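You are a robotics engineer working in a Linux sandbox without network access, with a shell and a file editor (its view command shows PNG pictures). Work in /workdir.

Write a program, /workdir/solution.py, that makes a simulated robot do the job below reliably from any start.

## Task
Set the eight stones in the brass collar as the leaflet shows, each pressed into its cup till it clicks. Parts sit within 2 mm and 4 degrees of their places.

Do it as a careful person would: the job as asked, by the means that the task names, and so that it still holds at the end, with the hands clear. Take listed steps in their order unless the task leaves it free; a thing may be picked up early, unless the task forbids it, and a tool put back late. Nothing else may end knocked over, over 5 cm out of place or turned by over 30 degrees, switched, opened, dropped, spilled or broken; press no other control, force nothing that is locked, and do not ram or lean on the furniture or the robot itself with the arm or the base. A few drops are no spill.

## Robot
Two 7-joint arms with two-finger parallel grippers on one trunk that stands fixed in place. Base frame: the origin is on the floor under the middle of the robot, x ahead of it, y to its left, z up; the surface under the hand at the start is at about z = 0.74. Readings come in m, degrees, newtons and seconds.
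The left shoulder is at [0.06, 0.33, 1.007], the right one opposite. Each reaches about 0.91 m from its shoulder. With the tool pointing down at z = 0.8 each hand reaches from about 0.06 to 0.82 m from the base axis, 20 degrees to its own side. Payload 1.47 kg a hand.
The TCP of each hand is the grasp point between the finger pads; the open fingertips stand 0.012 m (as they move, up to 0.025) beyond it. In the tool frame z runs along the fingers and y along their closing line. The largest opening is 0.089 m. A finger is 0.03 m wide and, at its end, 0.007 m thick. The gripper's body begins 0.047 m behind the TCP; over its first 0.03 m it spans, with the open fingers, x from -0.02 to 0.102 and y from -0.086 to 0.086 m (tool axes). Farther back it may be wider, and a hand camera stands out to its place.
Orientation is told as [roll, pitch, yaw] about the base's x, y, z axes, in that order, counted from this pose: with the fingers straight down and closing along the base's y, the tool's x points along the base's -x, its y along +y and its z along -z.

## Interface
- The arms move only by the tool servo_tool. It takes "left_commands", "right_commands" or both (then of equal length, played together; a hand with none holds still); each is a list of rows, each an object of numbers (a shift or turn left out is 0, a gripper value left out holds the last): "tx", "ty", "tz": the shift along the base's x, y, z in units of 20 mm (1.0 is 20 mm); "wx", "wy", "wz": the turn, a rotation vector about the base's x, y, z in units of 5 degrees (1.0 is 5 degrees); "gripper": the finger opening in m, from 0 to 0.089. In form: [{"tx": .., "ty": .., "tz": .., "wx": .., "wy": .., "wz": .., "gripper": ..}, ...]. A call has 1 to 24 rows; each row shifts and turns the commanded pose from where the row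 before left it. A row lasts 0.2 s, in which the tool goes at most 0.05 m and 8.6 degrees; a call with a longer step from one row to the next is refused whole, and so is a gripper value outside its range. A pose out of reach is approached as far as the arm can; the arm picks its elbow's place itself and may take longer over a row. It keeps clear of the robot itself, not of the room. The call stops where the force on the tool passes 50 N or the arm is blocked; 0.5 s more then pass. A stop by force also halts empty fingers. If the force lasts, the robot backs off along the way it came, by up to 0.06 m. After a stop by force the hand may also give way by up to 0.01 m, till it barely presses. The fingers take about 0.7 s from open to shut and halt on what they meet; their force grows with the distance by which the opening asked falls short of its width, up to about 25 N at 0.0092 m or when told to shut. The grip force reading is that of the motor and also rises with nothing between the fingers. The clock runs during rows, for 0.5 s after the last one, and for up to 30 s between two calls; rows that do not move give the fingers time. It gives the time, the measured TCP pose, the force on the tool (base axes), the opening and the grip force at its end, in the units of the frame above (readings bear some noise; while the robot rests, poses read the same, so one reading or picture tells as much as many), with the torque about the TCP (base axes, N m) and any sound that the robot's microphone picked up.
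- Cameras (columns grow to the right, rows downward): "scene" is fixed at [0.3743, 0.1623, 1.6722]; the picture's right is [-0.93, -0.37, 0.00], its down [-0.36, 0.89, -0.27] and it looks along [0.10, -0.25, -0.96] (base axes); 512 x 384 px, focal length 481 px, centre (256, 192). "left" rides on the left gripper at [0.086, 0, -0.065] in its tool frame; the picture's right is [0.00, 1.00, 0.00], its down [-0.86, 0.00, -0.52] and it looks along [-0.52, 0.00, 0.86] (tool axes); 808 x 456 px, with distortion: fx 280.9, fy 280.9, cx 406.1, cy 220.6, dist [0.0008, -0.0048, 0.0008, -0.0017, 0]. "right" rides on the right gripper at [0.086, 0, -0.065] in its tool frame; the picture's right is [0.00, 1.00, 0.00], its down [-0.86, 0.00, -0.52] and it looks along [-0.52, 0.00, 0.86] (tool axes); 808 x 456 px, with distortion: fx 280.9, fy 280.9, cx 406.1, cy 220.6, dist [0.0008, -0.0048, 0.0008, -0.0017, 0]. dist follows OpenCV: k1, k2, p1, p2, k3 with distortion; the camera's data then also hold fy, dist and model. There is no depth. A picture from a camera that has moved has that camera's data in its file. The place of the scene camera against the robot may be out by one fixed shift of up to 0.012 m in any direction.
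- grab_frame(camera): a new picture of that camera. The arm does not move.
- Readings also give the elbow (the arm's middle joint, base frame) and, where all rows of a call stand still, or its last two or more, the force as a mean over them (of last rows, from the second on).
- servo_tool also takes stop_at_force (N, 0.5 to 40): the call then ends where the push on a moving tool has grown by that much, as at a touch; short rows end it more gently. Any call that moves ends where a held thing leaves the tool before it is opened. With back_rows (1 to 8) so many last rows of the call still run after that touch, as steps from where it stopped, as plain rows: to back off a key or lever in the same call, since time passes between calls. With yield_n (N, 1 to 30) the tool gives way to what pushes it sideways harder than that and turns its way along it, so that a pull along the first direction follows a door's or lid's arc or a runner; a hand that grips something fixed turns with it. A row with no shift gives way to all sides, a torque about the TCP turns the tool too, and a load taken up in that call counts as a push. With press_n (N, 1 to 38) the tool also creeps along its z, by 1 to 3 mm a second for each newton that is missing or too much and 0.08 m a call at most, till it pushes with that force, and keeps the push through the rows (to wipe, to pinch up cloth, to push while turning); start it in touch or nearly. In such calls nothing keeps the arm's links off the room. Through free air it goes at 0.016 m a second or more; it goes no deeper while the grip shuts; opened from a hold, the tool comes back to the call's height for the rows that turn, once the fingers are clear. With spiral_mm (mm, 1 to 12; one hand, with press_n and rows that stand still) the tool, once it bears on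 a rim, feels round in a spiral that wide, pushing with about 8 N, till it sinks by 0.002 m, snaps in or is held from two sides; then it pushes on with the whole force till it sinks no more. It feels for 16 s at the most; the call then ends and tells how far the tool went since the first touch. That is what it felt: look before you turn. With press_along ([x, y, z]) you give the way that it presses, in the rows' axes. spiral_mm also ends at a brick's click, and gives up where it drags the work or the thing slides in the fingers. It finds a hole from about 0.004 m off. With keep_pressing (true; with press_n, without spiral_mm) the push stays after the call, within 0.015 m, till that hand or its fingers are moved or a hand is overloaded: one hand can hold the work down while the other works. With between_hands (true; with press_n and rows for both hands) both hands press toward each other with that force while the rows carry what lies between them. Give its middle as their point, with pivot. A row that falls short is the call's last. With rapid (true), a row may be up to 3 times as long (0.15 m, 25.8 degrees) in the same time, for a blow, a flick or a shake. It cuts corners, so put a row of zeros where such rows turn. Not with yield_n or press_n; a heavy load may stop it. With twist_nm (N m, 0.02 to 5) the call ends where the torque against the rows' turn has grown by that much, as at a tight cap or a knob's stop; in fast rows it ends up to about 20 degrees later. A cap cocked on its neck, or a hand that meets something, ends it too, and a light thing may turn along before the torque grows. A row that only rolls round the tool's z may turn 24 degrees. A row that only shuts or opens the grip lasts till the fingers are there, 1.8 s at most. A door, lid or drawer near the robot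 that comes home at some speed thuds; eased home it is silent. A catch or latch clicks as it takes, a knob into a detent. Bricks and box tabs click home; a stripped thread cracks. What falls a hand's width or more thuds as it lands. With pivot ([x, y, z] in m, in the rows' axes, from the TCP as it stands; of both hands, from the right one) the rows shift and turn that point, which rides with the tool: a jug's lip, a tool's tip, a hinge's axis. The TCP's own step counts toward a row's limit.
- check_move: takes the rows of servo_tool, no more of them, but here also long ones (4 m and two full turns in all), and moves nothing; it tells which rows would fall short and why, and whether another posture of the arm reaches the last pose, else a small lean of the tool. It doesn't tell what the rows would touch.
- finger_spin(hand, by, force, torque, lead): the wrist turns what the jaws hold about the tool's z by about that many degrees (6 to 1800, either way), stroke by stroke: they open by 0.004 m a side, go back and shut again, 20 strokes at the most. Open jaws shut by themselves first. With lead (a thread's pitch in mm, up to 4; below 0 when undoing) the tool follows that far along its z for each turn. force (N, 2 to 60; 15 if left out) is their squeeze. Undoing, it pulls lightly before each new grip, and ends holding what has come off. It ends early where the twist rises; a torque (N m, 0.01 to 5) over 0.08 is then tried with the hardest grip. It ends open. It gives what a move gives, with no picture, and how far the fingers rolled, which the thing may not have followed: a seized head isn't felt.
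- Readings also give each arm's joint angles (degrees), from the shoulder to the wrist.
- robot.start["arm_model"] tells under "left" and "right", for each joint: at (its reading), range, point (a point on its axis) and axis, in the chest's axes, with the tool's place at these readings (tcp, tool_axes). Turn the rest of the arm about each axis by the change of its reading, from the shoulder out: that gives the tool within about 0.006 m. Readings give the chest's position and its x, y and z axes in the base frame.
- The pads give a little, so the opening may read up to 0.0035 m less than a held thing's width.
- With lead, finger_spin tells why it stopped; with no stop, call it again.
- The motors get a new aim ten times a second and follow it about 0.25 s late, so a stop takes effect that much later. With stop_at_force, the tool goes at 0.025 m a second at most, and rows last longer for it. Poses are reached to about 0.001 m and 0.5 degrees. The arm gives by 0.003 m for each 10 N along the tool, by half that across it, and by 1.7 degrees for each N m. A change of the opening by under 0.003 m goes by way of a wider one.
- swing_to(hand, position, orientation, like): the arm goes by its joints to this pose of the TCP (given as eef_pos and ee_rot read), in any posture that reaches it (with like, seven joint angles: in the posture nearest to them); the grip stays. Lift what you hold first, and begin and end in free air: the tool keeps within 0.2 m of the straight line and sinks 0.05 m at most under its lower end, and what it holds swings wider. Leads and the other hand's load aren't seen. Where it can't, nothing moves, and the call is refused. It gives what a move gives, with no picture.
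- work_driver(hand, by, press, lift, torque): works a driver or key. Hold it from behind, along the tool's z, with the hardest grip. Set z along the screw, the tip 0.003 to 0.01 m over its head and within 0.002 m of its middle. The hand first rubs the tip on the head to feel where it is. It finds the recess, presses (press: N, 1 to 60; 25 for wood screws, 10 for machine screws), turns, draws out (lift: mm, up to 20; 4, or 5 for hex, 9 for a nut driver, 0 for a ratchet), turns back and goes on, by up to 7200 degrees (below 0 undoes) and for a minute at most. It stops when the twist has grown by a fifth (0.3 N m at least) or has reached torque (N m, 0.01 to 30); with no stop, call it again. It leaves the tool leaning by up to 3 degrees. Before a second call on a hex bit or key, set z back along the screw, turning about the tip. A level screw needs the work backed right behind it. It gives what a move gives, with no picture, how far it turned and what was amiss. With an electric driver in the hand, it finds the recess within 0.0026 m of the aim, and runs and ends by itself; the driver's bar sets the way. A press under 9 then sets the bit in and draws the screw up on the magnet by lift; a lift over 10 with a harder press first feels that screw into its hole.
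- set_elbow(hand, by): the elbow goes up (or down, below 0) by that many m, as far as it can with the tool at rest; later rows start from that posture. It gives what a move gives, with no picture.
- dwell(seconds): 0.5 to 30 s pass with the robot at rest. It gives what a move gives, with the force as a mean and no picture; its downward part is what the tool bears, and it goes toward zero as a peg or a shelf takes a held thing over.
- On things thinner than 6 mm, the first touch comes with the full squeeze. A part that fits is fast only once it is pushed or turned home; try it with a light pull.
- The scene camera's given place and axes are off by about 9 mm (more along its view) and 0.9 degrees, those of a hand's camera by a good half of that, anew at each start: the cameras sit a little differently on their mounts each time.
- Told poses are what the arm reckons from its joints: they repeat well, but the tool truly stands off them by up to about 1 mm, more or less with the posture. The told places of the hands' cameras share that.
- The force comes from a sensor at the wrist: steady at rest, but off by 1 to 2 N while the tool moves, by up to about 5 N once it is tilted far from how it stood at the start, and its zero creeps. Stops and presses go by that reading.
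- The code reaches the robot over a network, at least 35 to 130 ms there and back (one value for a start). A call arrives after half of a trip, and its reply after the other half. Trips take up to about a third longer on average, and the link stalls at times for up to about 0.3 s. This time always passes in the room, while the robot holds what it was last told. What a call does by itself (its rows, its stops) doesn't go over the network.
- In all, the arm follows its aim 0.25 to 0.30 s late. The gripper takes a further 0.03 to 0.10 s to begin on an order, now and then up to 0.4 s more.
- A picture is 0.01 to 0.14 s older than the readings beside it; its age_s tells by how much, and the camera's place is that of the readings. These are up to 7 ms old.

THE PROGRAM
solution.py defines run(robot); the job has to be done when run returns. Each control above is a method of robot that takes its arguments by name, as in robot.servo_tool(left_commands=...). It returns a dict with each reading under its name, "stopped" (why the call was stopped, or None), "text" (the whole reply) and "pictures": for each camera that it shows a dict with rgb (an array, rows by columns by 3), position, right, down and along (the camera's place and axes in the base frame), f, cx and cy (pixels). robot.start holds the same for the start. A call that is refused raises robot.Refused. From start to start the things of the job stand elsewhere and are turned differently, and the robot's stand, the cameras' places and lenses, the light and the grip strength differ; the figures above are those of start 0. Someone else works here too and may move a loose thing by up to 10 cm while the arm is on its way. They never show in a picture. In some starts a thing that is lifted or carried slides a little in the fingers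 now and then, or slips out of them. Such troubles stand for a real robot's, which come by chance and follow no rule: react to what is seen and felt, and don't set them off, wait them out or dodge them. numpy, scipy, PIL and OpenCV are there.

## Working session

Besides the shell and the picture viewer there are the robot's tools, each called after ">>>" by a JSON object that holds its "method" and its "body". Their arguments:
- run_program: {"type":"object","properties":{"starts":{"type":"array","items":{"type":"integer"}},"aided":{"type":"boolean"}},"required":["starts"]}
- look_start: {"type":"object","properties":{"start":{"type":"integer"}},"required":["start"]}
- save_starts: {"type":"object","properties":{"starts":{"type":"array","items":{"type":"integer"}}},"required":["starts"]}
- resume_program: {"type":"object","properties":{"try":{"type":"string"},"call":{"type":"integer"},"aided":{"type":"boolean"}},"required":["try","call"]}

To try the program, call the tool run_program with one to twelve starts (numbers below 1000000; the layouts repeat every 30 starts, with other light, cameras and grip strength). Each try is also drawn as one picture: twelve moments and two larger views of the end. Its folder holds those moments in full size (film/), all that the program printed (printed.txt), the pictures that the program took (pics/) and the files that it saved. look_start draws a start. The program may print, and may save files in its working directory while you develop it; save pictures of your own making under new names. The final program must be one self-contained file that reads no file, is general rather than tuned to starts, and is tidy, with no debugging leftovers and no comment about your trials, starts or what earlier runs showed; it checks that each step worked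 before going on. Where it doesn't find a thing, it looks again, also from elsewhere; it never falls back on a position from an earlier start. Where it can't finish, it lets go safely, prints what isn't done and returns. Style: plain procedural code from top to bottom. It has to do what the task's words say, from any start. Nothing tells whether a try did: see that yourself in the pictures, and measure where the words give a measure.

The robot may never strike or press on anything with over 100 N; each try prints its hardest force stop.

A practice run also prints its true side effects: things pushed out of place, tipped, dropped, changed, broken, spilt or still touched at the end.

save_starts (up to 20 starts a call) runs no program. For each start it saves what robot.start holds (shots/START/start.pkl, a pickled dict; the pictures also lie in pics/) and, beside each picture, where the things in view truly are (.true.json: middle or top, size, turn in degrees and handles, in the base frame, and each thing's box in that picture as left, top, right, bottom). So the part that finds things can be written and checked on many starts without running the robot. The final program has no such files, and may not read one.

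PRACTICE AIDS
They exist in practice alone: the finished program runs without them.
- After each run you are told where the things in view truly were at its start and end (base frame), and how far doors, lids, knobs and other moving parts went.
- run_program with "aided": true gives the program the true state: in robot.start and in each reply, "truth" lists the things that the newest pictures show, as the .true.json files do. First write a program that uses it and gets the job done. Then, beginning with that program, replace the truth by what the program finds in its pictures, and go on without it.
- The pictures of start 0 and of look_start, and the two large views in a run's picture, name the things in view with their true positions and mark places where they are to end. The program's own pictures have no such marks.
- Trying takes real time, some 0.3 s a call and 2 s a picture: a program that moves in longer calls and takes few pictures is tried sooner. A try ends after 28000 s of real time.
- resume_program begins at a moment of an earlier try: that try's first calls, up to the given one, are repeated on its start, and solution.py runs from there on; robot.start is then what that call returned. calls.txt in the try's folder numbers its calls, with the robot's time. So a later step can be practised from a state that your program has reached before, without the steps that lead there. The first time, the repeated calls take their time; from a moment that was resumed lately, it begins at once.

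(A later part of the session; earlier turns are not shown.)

```bash
cd /workdir; cut -c1-250 $(ls -d runs/*|tail -1)/notes.txt
```

```text
5 leaflet [0.729 -0.051 -8.0] 0.816
12 cal left 3 [435.8 -85.7 49.3] [-2.6 3.9 -7.5 -3.3 0.165 2.0] 902 0.257 [0.242 0.114 0.224]
14    ! servo_tool [the left forearm leant on something, up to 26 N stops so far: 1 stopped in row 14 (left hand): the arm was blocked (forearm on something outside); the commanded pose is now the measured one]
15    ! servo_tool [the left forearm leant on something, up to 19 N stops so far: 1]
17    ! servo_tool [the left forearm leant on something, up to 21 N stops so far: 1]
19    ! servo_tool [the left forearm leant on something, up to 15 N stops so far: 1]
20 cal right 3 [437.2 -84.5 49.2] [1.5 1.9 -9.5 11.2 3.5 2.2] 955 0.246 [0.109 0.133 0.059]
20 leaflet [0.733 -0.051 -6.7] 0.902
20 loose [[red [655.7 -180.0]] [teal [641.4 -10.3]] [teal [479.3 -247.3]] [purple [580.2 256.5]] [purple [424.4 -215.0]] [green [594.7 160.5]] [green [352.6 153.1]] [blue [666.5 62.5]]]
20 PLAN red right 0 [0. 0. 0.005 0.] 0.169 [0.656 -0.18 0.77 -6.9 0.] [0.493 -0.019 0.772 -24.4 0.]
21    ! servo_tool [the left forearm leant on something, up to 23 N stops so far: 1]
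22    ! servo_tool [the left forearm leant on something, up to 14 N stops so far: 1]
23    ! servo_tool [the left forearm leant on something, up to 15 N stops so far: 1]
24 stone [[656.4 -179.9 740.0] [0.672 0.1 0.] 0.106 1.0]
25    ! servo_tool [the left forearm leant on something, up to 17 N stops so far: 1]
26    ! servo_tool [the left forearm leant on something, up to 17 N stops so far: 1]
27    ! servo_tool [the left forearm leant on something, up to 12 N stops so far: 1]
28    ! servo_tool [the left forearm leant on something, up to 12 N stops so far: 1]
29    ! servo_tool [the left forearm leant on something, up to 12 N stops so far: 1]
30 held 0. None
31    ! servo_tool [the left forearm leant on something, up to 11 N stops so far: 1]
32    ! servo_tool [the left forearm leant on something, up to 12 N stops so far: 1]
33    ! servo_tool [the left forearm leant on something, up to 12 N stops so far: 1]
34    ! servo_tool [the left forearm leant on something, up to 12 N stops so far: 1]
35    ! servo_tool [the left forearm leant on something, up to 28 N stops so far: 1]
36    ! servo_tool [the left forearm leant on something, up to 7 N stops so far: 1]
37 collar [435.4 -84.9 49.3] [-0.001 -0.156 0.257 2.1 1.2 0.76] 281 0.383
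37 PLAN red right 0 [0. 0. 0.005 0.] 0.013 [0.618 -0.096 0.77 -37.2 0.] [0.491 -0.02 0.772 -24.3 0.]
38    ! servo_tool [the left forearm leant on something, up to 48 N stops so far: 2 stopped in row 4 (left hand): the arm was blocked (forearm on something outside); the commanded pose is now the measured one]
39    ! servo_tool [stops so far: 2]
40 stone [[618.5 -94.1 740.0] [0.852 2.1 0.] 0.085 1.0]
41    ! servo_tool [stops so far: 2]
42    ! servo_tool [stops so far: 2]
43    ! servo_tool [stops so far: 2]
44    ! servo_tool [stops so far: 2]
45    ! servo_tool [stops so far: 2]
46 held 0.025 [[-0.362 -0.895 30.2] [-0.634 -1.1 0.] 0.641 0.725]
47    ! servo_tool [stops so far: 2]
48    ! servo_tool [stops so far: 2]
49 collar [437.3 -84.4 49.1] [0. 0.056 -0.095 -0.859 -0.574 -0.344] 243 0.248
49 inhand [[0.013 -0.208 -0.] 0.545 0.8] to cup [-2.0 2.1 28.4]
50    ! servo_tool [stops so far: 2]
51    ! servo_tool [stops so far: 2]
52 collar NOT FOUND
52 INSERT FAILED
53    ! servo_tool [stops so far: 2]
54    ! servo_tool [stops so far: 2]
55    ! servo_tool [stops so far: 2]
56    ! servo_tool [stops so far: 2]
57    ! servo_tool [stops so far: 2]
58    ! servo_tool [stops so far: 2]
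59    ! servo_tool [stops so far: 2]
60 PLAN red right 0 [0. 0. 0.005 0.] 0.013 [0.615 -0.097 0.77 -37.2 0.] [0.494 -0.019 0.772 -24.4 0.]
61    ! servo_tool [stops so far: 2]
62 stone [[615.3 -97.2 740.0] [0.439 -0.192 0.] 0.11 1.0]
63    ! servo_tool [stops so far: 2]
64    ! servo_tool [stops so far: 2]
65    ! servo_tool [stops so far: 2]
66    ! servo_tool [stops so far: 2]
67 held 0.025 [[-0.575 -1.1 30.2] [-0.239 -1.4 0.] 0.609 0.725]
68    ! servo_tool [stops so far: 2]
69    ! servo_tool [stops so far: 2]
70 collar NOT FOUND
70 INSERT FAILED
71    ! servo_tool [stops so far: 2]
72    ! servo_tool [stops so far: 2]
73    ! servo_tool [stops so far: 2]
74    ! servo_tool [stops so far: 2]
75    ! servo_tool [stops so far: 2]
76    ! servo_tool [stops so far: 2]
77 PLAN red right 0 [0. 0. 0.005 0.] 0.013 [0.613 -0.098 0.77 -37.3 0.] [0.494 -0.019 0.772 -24.4 0.]
78    ! servo_tool [stops so far: 2]
79 stone [[614.2 -98.4 740.0] [0.794 -0.033 0.] 0.163 1.0]
80    ! servo_tool [stops so far: 2]
81    ! servo_tool [stops so far: 2]
82    ! servo_tool [stops so far: 2]
83    ! servo_tool [stops so far: 2]
84    ! servo_tool [stops so far: 2]
85    ! servo_tool [stops so far: 2]
86    ! servo_tool [stops so far: 2]
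87    ! servo_tool [stops so far: 2]
88 held 0.025 [[-0.217 -0.856 29.9] [-0.266 -1.2 0.] 0.551 0.725]
89    ! servo_tool [stops so far: 2]
90    ! servo_tool [stops so far: 2]
91 collar NOT FOUND
91 INSERT FAILED
92    ! servo_tool [stops so far: 2]
93    ! servo_tool [stops so far: 2]
94    ! servo_tool [stops so far: 2]
95    ! servo_tool [stops so far: 2]
96    ! servo_tool [stops so far: 2]
97    ! servo_tool [stops so far: 2]
98 PLAN red right 0 [0. 0. 0.005 0.] 0.013 [0.614 -0.101 0.77 -37.5 0.] [0.494 -0.019 0.772 -24.4 0.]
99    ! servo_tool [stops so far: 2]
100 stone [[614.5 -100.9 740.0] [0.26 -0.017 0.] 0.112 1.0]
101    ! servo_tool [stops so far: 2]
102    ! servo_tool [stops so far: 2]
103    ! servo_tool [stops so far: 2]
104    ! servo_tool [stops so far: 2]
105    ! servo_tool [stops so far: 2]
106 held 0.025 [[-0.762 -1.2 30.5] [-0.554 -1.1 0.] 0.637 0.65]
107    ! servo_tool [stops so far: 2]
108    ! servo_tool [stops so far: 2]
109 collar NOT FOUND
109 INSERT FAILED
110    ! servo_tool [stops so far: 2]
111    ! servo_tool [stops so far: 2]
112    ! servo_tool [stops so far: 2 stopped in row 7 (right hand): the force on the tool changed by as much as was asked; the commanded pose now lies on the row's line, as far along as t]
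113    ! servo_tool [stops so far: 2]
114    ! servo_tool [stops so far: 2]
115    ! servo_tool [stops so far: 2]
116 PLAN teal right 2 [0. 0. 0.005 0.] 0.003 [0.641 -0.01 0.77 -31.1 0.] [0.514 -0.045 0.772 -27.8 0.]
117    ! servo_tool [stops so far: 2]
118 stone [[639.8 -10.5 740.0] [-0.861 -0.439 0.] 0.214 1.0]
119    ! servo_tool [stops so far: 2]
120    ! servo_tool [stops so far: 2]
121    ! servo_tool [stops so far: 2]
122    ! servo_tool [stops so far: 2]
123 held 0.021 [[-0.527 -1.4 30.3] [-0.375 -1.5 0.] 0.338 0.7]
124    ! servo_tool [stops so far: 2]
125    ! servo_tool [stops so far: 2]
126 collar [437.3 -84.0 49.1] [0. 0.051 -0.086 0.128 0.709 0.421] 256 0.247
126 inhand [[0.141 0.041 -0.] 0.465 0.75] to cup [0.295 2.0 28.5]
127    ! servo_tool [stops so far: 2]
128    ! servo_tool [stops so far: 2]
129 collar NOT FOUND
129 INSERT FAILED
130    ! servo_tool [stops so far: 2]
131    ! servo_tool [stops so far: 2]
132    ! servo_tool [stops so far: 2]
133    ! servo_tool [stops so far: 2]
134    ! servo_tool [stops so far: 2]
135    ! servo_tool [stops so far: 2]
136    ! servo_tool [stops so far: 2]
137    ! servo_tool [stops so far: 2]
138 PLAN teal right 2 [0. 0. 0.005 0.] 0.003 [0.64 -0.011 0.77 -31.1 0.] [0.514 -0.044 0.772 -27.8 0.]
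139    ! servo_tool [stops so far: 2]
140 stone [[639.6 -10.6 740.0] [0.049 -0.123 0.] 0.159 1.0]
141    ! servo_tool [stops so far: 2]
142    ! servo_tool [stops so far: 2]
143    ! servo_tool [stops so far: 2]
144    ! servo_tool [stops so far: 2]
145 held 0.021 [[-1.2 -1.0 30.3] [-0.794 -1.1 0.] 0.497 0.675]
146    ! servo_tool [stops so far: 2]
147    ! servo_tool [stops so far: 2]
148    ! servo_tool [stops so far: 2]
149 collar [437.2 -84.1 49.1] [0. 0.019 -0.032 -0.438 0.67 0.394] 256 0.252
149 inhand [[0.223 0.058 -0.] 0.37 0.825] to cup [1.8 0.758 27.5]
150    ! servo_tool [stops so far: 2]
151    ! servo_tool [stops so far: 2]
152 collar NOT FOUND
152 INSERT FAILED
153    ! servo_tool [stops so far: 2]
154    ! servo_tool [stops so far: 2]
155    ! servo_tool [stops so far: 2]
156    ! servo_tool [stops so far: 2 stopped in row 7 (right hand): the force on the tool changed by as much as was asked; the commanded pose now lies on the row's line, as far along as t]
157    ! servo_tool [stops so far: 2]
158    ! servo_tool [stops so far: 2]
159    ! servo_tool [stops so far: 2]
160 PLAN teal right 2 [0. 0. 0.005 0.] 0.003 [0.641 -0.011 0.77 -31.2 0.] [0.513 -0.044 0.772 -27.8 0.]
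161    ! servo_tool [stops so far: 2]
162 stone [[641.6 -10.7 740.0] [0.407 -0.142 0.] 0.213 1.0]
163    ! servo_tool [stops so far: 2]
164    ! servo_tool [stops so far: 2]
165    ! servo_tool [stops so far: 2]
166    ! servo_tool [stops so far: 2]
167 held 0.021 [[-0.672 -0.824 30.3] [-0.375 -0.696 0.] 0.581 0.65]
168    ! servo_tool [stops so far: 2]
169    ! servo_tool [stops so far: 2]
170 collar [437.4 -84.2 49.1] [-0.001 -0.036 0.061 -0.101 0.576 0.339] 261 0.249
170 inhand [[0.15 -0.086 -0.] 0.344 0.85] to cup [-0.214 1.1 28.4]
171    ! servo_tool [stops so far: 2]
172    ! servo_tool [stops so far: 2]
173 collar [437.4 -84.2 49.1] [-0.001 -0.103 0.174 -0.705 -0.52 -0.312] 223 0.298
173 inhand [[0.175 -0.03 -0.] 0.69 0.5] to cup [-0.755 -0.163 6.8]
174    ! servo_tool [stops so far: 2]
175    ! servo_tool [stops so far: 2]
176    ! servo_tool [stops so far: 2]
177    ! servo_tool [stops so far: 2]
178    ! servo_tool [heard: snap stops so far: 2]
178 press 0.003 snap [0.707 -0.006 -0.112] [-1.9 -1.8 4.1]
179    ! servo_tool [stops so far: 2]
180    ! servo_tool [stops so far: 2]
181    ! servo_tool [stops so far: 2]
182 collar [437.7 -84.0 49.1] [0. 0.021 -0.036 -0.141 0.981 0.578] 260 0.243
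182 seated [[0.015 -0.01 0.] 0.432 0.675]
182 PLAN teal right 1 [0. 0. 0.005 0.] 0.028 [0.479 -0.247 0.77 -48.8 0.] [0.466 -0.003 0.772 -21.1 0.]
183    ! servo_tool [stops so far: 2]
184 stone [[479.8 -248.4 740.0] [0.501 -1.1 0.] 0.156 1.0]
185    ! servo_tool [stops so far: 2]
186    ! servo_tool [stops so far: 2]
187    ! servo_tool [stops so far: 2]
188    ! servo_tool [stops so far: 2]
189    ! servo_tool [stops so far: 2]
190    ! servo_tool [stops so far: 2]
191    ! servo_tool [stops so far: 2]
192    ! servo_tool [stops so far: 2]
193 held 0.022 [[-0.876 -0.72 30.0] [-0.24 -0.39 0.] 0.346 0.8]
194    ! servo_tool [stops so far: 2]
195    ! servo_tool [stops so far: 2]
196 collar NOT FOUND
196 INSERT FAILED
197    ! servo_tool [stops so far: 2]
198    ! servo_tool [stops so far: 2]
199    ! servo_tool [stops so far: 2 stopped in row 7 (right hand): the force on the tool changed by as much as was asked; the commanded pose now lies on the row's line, as far along as t]
200    ! servo_tool [stops so far: 2]
201    ! servo_tool [stops so far: 2]
202    ! servo_tool [stops so far: 2]
203 PLAN teal right 1 [0. 0. 0.005 0.] 0.028 [0.479 -0.247 0.77 -48.8 0.] [0.466 -0.003 0.772 -21.1 0.]
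204    ! servo_tool [stops so far: 2]
205 stone [[479.3 -247.4 740.0] [0.04 -0.273 0.] 0.165 1.0]
206    ! servo_tool [stops so far: 2]
207    ! servo_tool [stops so far: 2]
208    ! servo_tool [stops so far: 2]
209    ! servo_tool [stops so far: 2]
210 held 0.021 [[-0.84 -0.737 30.1] [-0.796 -1.0 0.] 0.338 0.825]
211    ! servo_tool [stops so far: 2]
212    ! servo_tool [stops so far: 2]
213 collar NOT FOUND
213 INSERT FAILED
214    ! servo_tool [stops so far: 2]
215    ! servo_tool [stops so far: 2]
216    ! servo_tool [stops so far: 2 stopped in row 7 (right hand): the force on the tool changed by as much as was asked; the commanded pose now lies on the row's line, as far along as t]
217    ! servo_tool [stops so far: 2]
218    ! servo_tool [stops so far: 2]
219    ! servo_tool [stops so far: 2]
220 PLAN teal right 1 [0. 0. 0.005 0.] 0.028 [0.48 -0.247 0.77 -48.8 0.] [0.466 -0.003 0.772 -21.1 0.]
221    ! servo_tool [stops so far: 2]
222 stone [[479.6 -246.9 740.0] [-0.147 -0.256 0.] 0.183 1.0]
223    ! servo_tool [stops so far: 2]
224    ! servo_tool [stops so far: 2]
225    ! servo_tool [stops so far: 2]
226    ! servo_tool [stops so far: 2]
227    ! servo_tool [stops so far: 2]
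228    ! servo_tool [stops so far: 2]
229    ! servo_tool [stops so far: 2]
230    ! servo_tool [stops so far: 2]
231 held 0.021 [[-0.9 -0.765 30.2] [-0.398 -1.6 0.] 0.382 0.8]
232    ! servo_tool [stops so far: 2]
233    ! servo_tool [stops so far: 2]
234 collar NOT FOUND
234 INSERT FAILED
235    ! servo_tool [stops so far: 2]
236    ! servo_tool [stops so far: 2]
237    ! servo_tool [stops so far: 2 stopped in row 7 (right hand): the force on the tool changed by as much as was asked; the commanded pose now lies on the row's line, as far along as t]
238    ! servo_tool [stops so far: 2]
239    ! servo_tool [stops so far: 2]
240    ! servo_tool [stops so far: 2]
241 PLAN teal right 1 [0. 0. 0.005 0.] 0.028 [0.478 -0.247 0.77 -48.7 0.] [0.466 -0.003 0.772 -21.1 0.]
242    ! servo_tool [stops so far: 2]
243 stone [[478.4 -246.6 740.0] [0.14 -0.106 0.] 0.142 1.0]
244    ! servo_tool [stops so far: 2]
245    ! servo_tool [stops so far: 2]
246    ! servo_tool [stops so far: 2]
247    ! servo_tool [stops so far: 2]
248    ! servo_tool [stops so far: 2]
249 held 0.021 [[-0.393 -0.805 30.3] [-0.117 -0.312 0.] 0.297 0.825]
250    ! servo_tool [stops so far: 2]
251    ! servo_tool [stops so far: 2]
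252 collar NOT FOUND
252 INSERT FAILED
253    ! servo_tool [stops so far: 2]
254    ! servo_tool [stops so far: 2]
255    ! servo_tool [stops so far: 2 stopped in row 7 (right hand): the force on the tool changed by as much as was asked; the commanded pose now lies on the row's line, as far along as t]
256    ! servo_tool [stops so far: 2]
257    ! servo_tool [stops so far: 2]
258    ! servo_tool [stops so far: 2]
259 PLAN teal right 1 [0. 0. 0.005 0.] 0.027 [0.477 -0.246 0.77 -48.6 0.] [0.466 -0.003 0.772 -21.1 0.]
260    ! servo_tool [stops so far: 2]
261    ! servo_tool [stops so far: 2]
262 stone [[477.6 -246.0 740.0] [0.247 -0.127 0.] 0.161 1.0]
263    ! servo_tool [stops so far: 2]
264    ! servo_tool [stops so far: 2]
265    ! servo_tool [stops so far: 2]
266    ! servo_tool [stops so far: 2]
267    ! servo_tool [stops so far: 2]
268    ! servo_tool [stops so far: 2]
269    ! servo_tool [stops so far: 2]
270 held 0.021 [[-0.383 -0.522 30.5] [-0.24 0.045 0.] 0.3 0.9]
271    ! servo_tool [stops so far: 2]
272    ! servo_tool [stops so far: 2 stopped in row 7 (right hand): the held thing left the tool; the commanded pose is now the measured one]
272 INSERT FAILED
273    ! servo_tool [stops so far: 2 stopped in row 1 (right hand): the held thing left the tool; the commanded pose is now the measured one]
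274    ! servo_tool [stops so far: 2]
275    ! servo_tool [stops so far: 2]
276    ! servo_tool [stops so far: 2]
278    ! servo_tool [stops so far: 2]
279    ! servo_tool [stops so far: 2]
280    ! servo_tool [stops so far: 2]
281 collar [435.5 -84.5 49.4] [-0.001 -0.127 0.209 2.6 1.1 0.684] 255 0.345
< truncated lines 292-558 >
...arm so far: 32 N stops so far: 8]
536    ! servo_tool [hardest press of base, trunk or arm so far: 32 N stops so far: 8]
537    ! servo_tool [hardest press of base, trunk or arm so far: 32 N stops so far: 8 stopped in row 7 (right hand): the force on the tool changed by as much as was asked; the commanded pose now lies on the row's line, as far along as t]
538    ! servo_tool [hardest press of base, trunk or arm so far: 32 N stops so far: 8]
539    ! servo_tool [hardest press of base, trunk or arm so far: 32 N stops so far: 8]
540    ! servo_tool [hardest press of base, trunk or arm so far: 32 N stops so far: 8]
541 PLAN green left 6 [0. 0. 0.005 0.] 0.012 [0.353 0.154 0.77 29.0 0.] [0.524 -0.098 0.772 17.3 0.]
542    ! servo_tool [hardest press of base, trunk or arm so far: 32 N stops so far: 8]
543    ! servo_tool [hardest press of base, trunk or arm so far: 32 N stops so far: 8]
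544    ! servo_tool [hardest press of base, trunk or arm so far: 32 N stops so far: 8]
545 stone [[353.1 153.5 740.0] [0.017 -0.242 0.] 0.321 0.975]
546    ! servo_tool [hardest press of base, trunk or arm so far: 32 N stops so far: 8]
547    ! servo_tool [hardest press of base, trunk or arm so far: 32 N stops so far: 8]
548    ! servo_tool [hardest press of base, trunk or arm so far: 32 N stops so far: 8]
549    ! servo_tool [hardest press of base, trunk or arm so far: 32 N stops so far: 8]
550 held 0.014 [[0.508 -1.0 30.6] [0.571 -1.4 0.] 0.566 0.875]
551    ! servo_tool [hardest press of base, trunk or arm so far: 32 N stops so far: 8]
552    ! servo_tool [hardest press of base, trunk or arm so far: 32 N stops so far: 8]
553 collar [435.9 -86.0 49.3] [0.001 0.113 -0.186 -0.037 0.558 0.338] 226 0.465
553 inhand [[0.005 0.062 0.] 0.356 0.75] to cup [2.1 1.4 27.5]
554    ! servo_tool [hardest press of base, trunk or arm so far: 32 N stops so far: 8]
555    ! servo_tool [hardest press of base, trunk or arm so far: 32 N stops so far: 8]
556 collar [435.4 -85.9 49.2] [0.001 0.103 -0.17 1.2 0.807 0.497] 167 0.49
556 inhand [[0.171 0.025 0.001] 0.475 0.525] to cup [0.428 0.297 7.2]
557    ! servo_tool [hardest press of base, trunk or arm so far: 32 N stops so far: 8]
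558    ! servo_tool [hardest press of base, trunk or arm so far: 32 N stops so far: 8]
559    ! servo_tool [hardest press of base, trunk or arm so far: 32 N stops so far: 8]
560    ! servo_tool [hardest press of base, trunk or arm so far: 32 N stops so far: 8]
561    ! servo_tool [heard: snap hardest press of base, trunk or arm so far: 32 N stops so far: 8]
561 press 0.003 snap [-0.48 -0.35 -0.348] [-0.7 1.4 5.6]
562    ! servo_tool [hardest press of base, trunk or arm so far: 32 N stops so far: 8]
563    ! servo_tool [hardest press of base, trunk or arm so far: 32 N stops so far: 8]
564    ! servo_tool [hardest press of base, trunk or arm so far: 32 N stops so far: 8]
565 collar [433.9 -86.3 48.1] [0.001 0.123 -0.201 0.755 0.397 0.246] 215 0.449
565 seated [[-0.338 0.532 0.] 0.427 0.525]
565 PLAN green left 5 [0. 0. 0.005 0.] 0.026 [0.599 0.163 0.77 42.8 0.] [0.412 -0.003 0.772 16.6 0.]
566    ! servo_tool [hardest press of base, trunk or arm so far: 32 N stops so far: 8]
567 stone [[595.1 161.3 740.0] [-3.5 -1.7 0.] 0.373 1.0]
568    ! servo_tool [hardest press of base, trunk or arm so far: 32 N stops so far: 8]
569    ! servo_tool [hardest press of base, trunk or arm so far: 32 N stops so far: 8]
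570    ! servo_tool [hardest press of base, trunk or arm so far: 32 N stops so far: 8]
571    ! servo_tool [hardest press of base, trunk or arm so far: 32 N stops so far: 8]
572 held 0.014 [[0.45 -0.989 30.7] [0.587 -1.1 0.] 0.678 0.8]
573    ! servo_tool [hardest press of base, trunk or arm so far: 32 N stops so far: 8]
574    ! servo_tool [hardest press of base, trunk or arm so far: 32 N stops so far: 8]
575 collar NOT FOUND
575 INSERT FAILED
576    ! servo_tool [hardest press of base, trunk or arm so far: 32 N stops so far: 8]
577    ! servo_tool [hardest press of base, trunk or arm so far: 32 N stops so far: 8]
578    ! servo_tool [hardest press of base, trunk or arm so far: 32 N stops so far: 8 stopped in row 7 (left hand): the force on the tool changed by as much as was asked; the commanded pose now lies on the row's line, as far along as th]
579    ! servo_tool [hardest press of base, trunk or arm so far: 32 N stops so far: 8]
580    ! servo_tool [hardest press of base, trunk or arm so far: 32 N stops so far: 8]
581    ! servo_tool [hardest press of base, trunk or arm so far: 32 N stops so far: 8]
582 PLAN green left 5 [0. 0. 0.005 0.] 0.026 [0.598 0.161 0.77 42.5 0.] [0.412 -0.003 0.772 16.6 0.]
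583    ! servo_tool [hardest press of base, trunk or arm so far: 32 N stops so far: 8]
584 stone [[598.5 160.9 740.0] [0.317 0.317 0.] 0.467 1.0]
585    ! servo_tool [hardest press of base, trunk or arm so far: 32 N stops so far: 8]
586    ! servo_tool [hardest press of base, trunk or arm so far: 32 N stops so far: 8]
587    ! servo_tool [hardest press of base, trunk or arm so far: 32 N stops so far: 8]
588    ! servo_tool [hardest press of base, trunk or arm so far: 32 N stops so far: 8]
589 held 0.014 [[-0.664 -0.477 30.5] [-0.057 -0.585 0.] 0.597 0.875]
590    ! servo_tool [hardest press of base, trunk or arm so far: 32 N stops so far: 8]
591    ! servo_tool [hardest press of base, trunk or arm so far: 32 N stops so far: 8]
592 collar NOT FOUND
592 INSERT FAILED
593    ! servo_tool [hardest press of base, trunk or arm so far: 32 N stops so far: 8]
594    ! servo_tool [hardest press of base, trunk or arm so far: 32 N stops so far: 8]
595    ! servo_tool [hardest press of base, trunk or arm so far: 32 N stops so far: 8 stopped in row 7 (left hand): the force on the tool changed by as much as was asked; the commanded pose now lies on the row's line, as far along as th]
596    ! servo_tool [hardest press of base, trunk or arm so far: 32 N stops so far: 8]
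597    ! servo_tool [hardest press of base, trunk or arm so far: 32 N stops so far: 8]
598    ! servo_tool [hardest press of base, trunk or arm so far: 32 N stops so far: 8]
599 PLAN green left 5 [0. 0. 0.005 0.] 0.026 [0.598 0.16 0.77 42.5 0.] [0.412 -0.003 0.772 16.6 0.]
600    ! servo_tool [hardest press of base, trunk or arm so far: 32 N stops so far: 8]
601 stone [[598.5 160.4 740.0] [0.333 0.631 0.] 0.395 1.0]
602    ! servo_tool [hardest press of base, trunk or arm so far: 32 N stops so far: 8]
603    ! servo_tool [hardest press of base, trunk or arm so far: 32 N stops so far: 8]
604    ! servo_tool [hardest press of base, trunk or arm so far: 32 N stops so far: 8]
605    ! servo_tool [hardest press of base, trunk or arm so far: 32 N stops so far: 8]
606 held 0.014 [[0.42 -0.921 30.7] [0.457 -1.1 0.] 0.491 0.95]
607    ! servo_tool [hardest press of base, trunk or arm so far: 32 N stops so far: 8]
608    ! servo_tool [hardest press of base, trunk or arm so far: 32 N stops so far: 8]
609 collar NOT FOUND
609 INSERT FAILED
610    ! servo_tool [hardest press of base, trunk or arm so far: 32 N stops so far: 8]
611    ! servo_tool [hardest press of base, trunk or arm so far: 32 N stops so far: 8]
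612    ! servo_tool [hardest press of base, trunk or arm so far: 32 N stops so far: 8]
613    ! servo_tool [hardest press of base, trunk or arm so far: 32 N stops so far: 8]
614    ! servo_tool [hardest press of base, trunk or arm so far: 32 N stops so far: 8]
615    ! servo_tool [hardest press of base, trunk or arm so far: 32 N stops so far: 8]
616 PLAN green left 5 [0. 0. 0.005 0.] 0.026 [0.6 0.16 0.77 42.6 0.] [0.412 -0.003 0.772 16.6 0.]
617    ! servo_tool [hardest press of base, trunk or arm so far: 32 N stops so far: 8]
618 stone [[600.7 160.6 740.0] [0.54 0.312 0.] 0.421 0.975]
619    ! servo_tool [hardest press of base, trunk or arm so far: 32 N stops so far: 8]
620    ! servo_tool [hardest press of base, trunk or arm so far: 32 N stops so far: 8]
621    ! servo_tool [hardest press of base, trunk or arm so far: 32 N stops so far: 8]
622    ! servo_tool [hardest press of base, trunk or arm so far: 32 N stops so far: 8]
623    ! servo_tool [hardest press of base, trunk or arm so far: 32 N stops so far: 8]
624 held 0.013 [[0.439 -0.769 31.0] [0.157 -1.1 0.] 0.62 0.825]
625    ! servo_tool [hardest press of base, trunk or arm so far: 32 N stops so far: 8]
626    ! servo_tool [hardest press of base, trunk or arm so far: 32 N stops so far: 8]
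627 collar NOT FOUND
627 INSERT FAILED
628    ! servo_tool [hardest press of base, trunk or arm so far: 32 N stops so far: 8]
629    ! servo_tool [hardest press of base, trunk or arm so far: 32 N stops so far: 8]
630    ! servo_tool [hardest press of base, trunk or arm so far: 32 N stops so far: 8]
631    ! servo_tool [hardest press of base, trunk or arm so far: 32 N stops so far: 8]
632    ! servo_tool [hardest press of base, trunk or arm so far: 32 N stops so far: 8]
633    ! servo_tool [hardest press of base, trunk or arm so far: 32 N stops so far: 8]
634 PLAN green left 5 [0. 0. 0.005 0.] 0.026 [0.602 0.158 0.77 42.4 0.] [0.412 -0.003 0.772 16.6 0.]
635    ! servo_tool [hardest press of base, trunk or arm so far: 32 N stops so far: 8]
636 stone [[602.3 157.7 740.0] [0.363 0.157 0.] 0.437 1.0]
637    ! servo_tool [hardest press of base, trunk or arm so far: 32 N stops so far: 8]
638    ! servo_tool [hardest press of base, trunk or arm so far: 32 N stops so far: 8]
639    ! servo_tool [hardest press of base, trunk or arm so far: 32 N stops so far: 8]
640    ! servo_tool [hardest press of base, trunk or arm so far: 32 N stops so far: 8]
641    ! servo_tool [hardest press of base, trunk or arm so far: 32 N stops so far: 8]
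642 held 0.014 [[0.15 -1.1 31.2] [0.106 -1.2 0.] 0.577 0.775]
643    ! servo_tool [hardest press of base, trunk or arm so far: 32 N stops so far: 8]
644    ! servo_tool [hardest press of base, trunk or arm so far: 32 N stops so far: 8]
645    ! servo_tool [hardest press of base, trunk or arm so far: 32 N stops so far: 8]
646 collar NOT FOUND
646 INSERT FAILED
647    ! servo_tool [hardest press of base, trunk or arm so far: 32 N stops so far: 8]
648    ! servo_tool [hardest press of base, trunk or arm so far: 32 N stops so far: 8]
649    ! servo_tool [hardest press of base, trunk or arm so far: 32 N stops so far: 8]
650    ! servo_tool [hardest press of base, trunk or arm so far: 32 N stops so far: 8 stopped in row 7 (left hand): the force on the tool changed by as much as was asked; the commanded pose now lies on the row's line, as far along as th]
651    ! servo_tool [hardest press of base, trunk or arm so far: 32 N stops so far: 8]
652    ! servo_tool [hardest press of base, trunk or arm so far: 32 N stops so far: 8]
653    ! servo_tool [hardest press of base, trunk or arm so far: 32 N stops so far: 8]
654 PLAN green left 5 [0. 0. 0.005 0.] 0.026 [0.602 0.157 0.77 42.3 0.] [0.412 -0.003 0.772 16.6 0.]
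655    ! servo_tool [hardest press of base, trunk or arm so far: 32 N stops so far: 8]
656 stone [[602.7 157.4 740.0] [0.209 0.465 0.] 0.432 1.0]
657    ! servo_tool [hardest press of base, trunk or arm so far: 32 N stops so far: 8]
658    ! servo_tool [hardest press of base, trunk or arm so far: 32 N stops so far: 8]
659    ! servo_tool [hardest press of base, trunk or arm so far: 32 N stops so far: 8]
660    ! servo_tool [hardest press of base, trunk or arm so far: 32 N stops so far: 8]
661    ! servo_tool [hardest press of base, trunk or arm so far: 32 N stops so far: 8]
662    ! servo_tool [hardest press of base, trunk or arm so far: 32 N stops so far: 8]
663 held 0.014 [[0.058 -0.75 30.1] [0.37 -0.548 0.] 0.593 0.85]
664    ! servo_tool [hardest press of base, trunk or arm so far: 32 N stops so far: 8]
665    ! servo_tool [hardest press of base, trunk or arm so far: 32 N stops so far: 8]
666 collar NOT FOUND
666 INSERT FAILED
667    ! servo_tool [hardest press of base, trunk or arm so far: 32 N stops so far: 8]
668    ! servo_tool [hardest press of base, trunk or arm so far: 32 N stops so far: 8]
669    ! servo_tool [hardest press of base, trunk or arm so far: 32 N stops so far: 8]
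670    ! servo_tool [hardest press of base, trunk or arm so far: 32 N stops so far: 8]
671    ! servo_tool [hardest press of base, trunk or arm so far: 32 N stops so far: 8]
672    ! servo_tool [hardest press of base, trunk or arm so far: 32 N stops so far: 8]
673 PLAN blue left 7 [0. 0. 0.005 0.] 0.018 [0.662 0.06 0.77 35.9 0.] [0.513 0.002 0.772 24.0 0.]
674    ! servo_tool [hardest press of base, trunk or arm so far: 32 N stops so far: 8]
675 stone [[662.2 60.4 740.0] [0.116 -0.109 0.] 0.208 1.0]
676    ! servo_tool [hardest press of base, trunk or arm so far: 32 N stops so far: 8]
677    ! servo_tool [hardest press of base, trunk or arm so far: 32 N stops so far: 8]
678    ! servo_tool [hardest press of base, trunk or arm so far: 32 N stops so far: 8]
679    ! servo_tool [hardest press of base, trunk or arm so far: 32 N stops so far: 8]
680    ! servo_tool [hardest press of base, trunk or arm so far: 32 N stops so far: 8]
681 held 0.02 [[-0.9 -1.2 30.6] [-0.618 -1.5 0.] 0.785 0.575]
682    ! servo_tool [hardest press of base, trunk or arm so far: 32 N stops so far: 8]
683    ! servo_tool [hardest press of base, trunk or arm so far: 32 N stops so far: 8]
684    ! servo_tool [hardest press of base, trunk or arm so far: 32 N stops so far: 8]
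685 collar [434.2 -85.1 48.1] [-0.002 0.194 -0.318 -3.1 3.0 1.8] 220 0.252
685 inhand [[0.282 0.491 -0.] 0.686 0.65] to cup [0.306 2.8 27.9]
686    ! servo_tool [hardest press of base, trunk or arm so far: 32 N stops so far: 8]
687    ! servo_tool [hardest press of base, trunk or arm so far: 32 N stops so far: 8]
688 collar [434.0 -85.4 48.1] [-0.001 0.158 -0.258 -1.3 2.4 1.5] 177 0.28
688 inhand [[0.35 0.03 -0.] 0.934 0.35] to cup [0.446 0.984 6.9]
689    ! servo_tool [hardest press of base, trunk or arm so far: 32 N stops so far: 8]
690    ! servo_tool [hardest press of base, trunk or arm so far: 32 N stops so far: 8]
691    ! servo_tool [hardest press of base, trunk or arm so far: 32 N stops so far: 8]
692    ! servo_tool [hardest press of base, trunk or arm so far: 32 N stops so far: 8]
693    ! servo_tool [heard: snap hardest press of base, trunk or arm so far: 32 N stops so far: 8]
693 press 0.003 snap [-0.293 0.081 0.895] [-1.3 0.8 6.5]
694    ! servo_tool [hardest press of base, trunk or arm so far: 32 N stops so far: 8]
695    ! servo_tool [hardest press of base, trunk or arm so far: 32 N stops so far: 8]
696    ! servo_tool [hardest press of base, trunk or arm so far: 32 N stops so far: 8]
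697 collar [434.2 -84.8 48.2] [-0.001 0.216 -0.353 -1.9 2.7 1.7] 209 0.244
697 seated [[-0.003 0.255 0.] 0.361 0.825]
698    ! servo_tool [hardest press of base, trunk or arm so far: 32 N stops so far: 8]
699    ! servo_tool [the left forearm leant on something, up to 24 N hardest press of base, trunk or arm so far: 32 N stops so far: 9 stopped in row 11 (left hand): the arm was blocked; the commanded pose is now the measured one]
```

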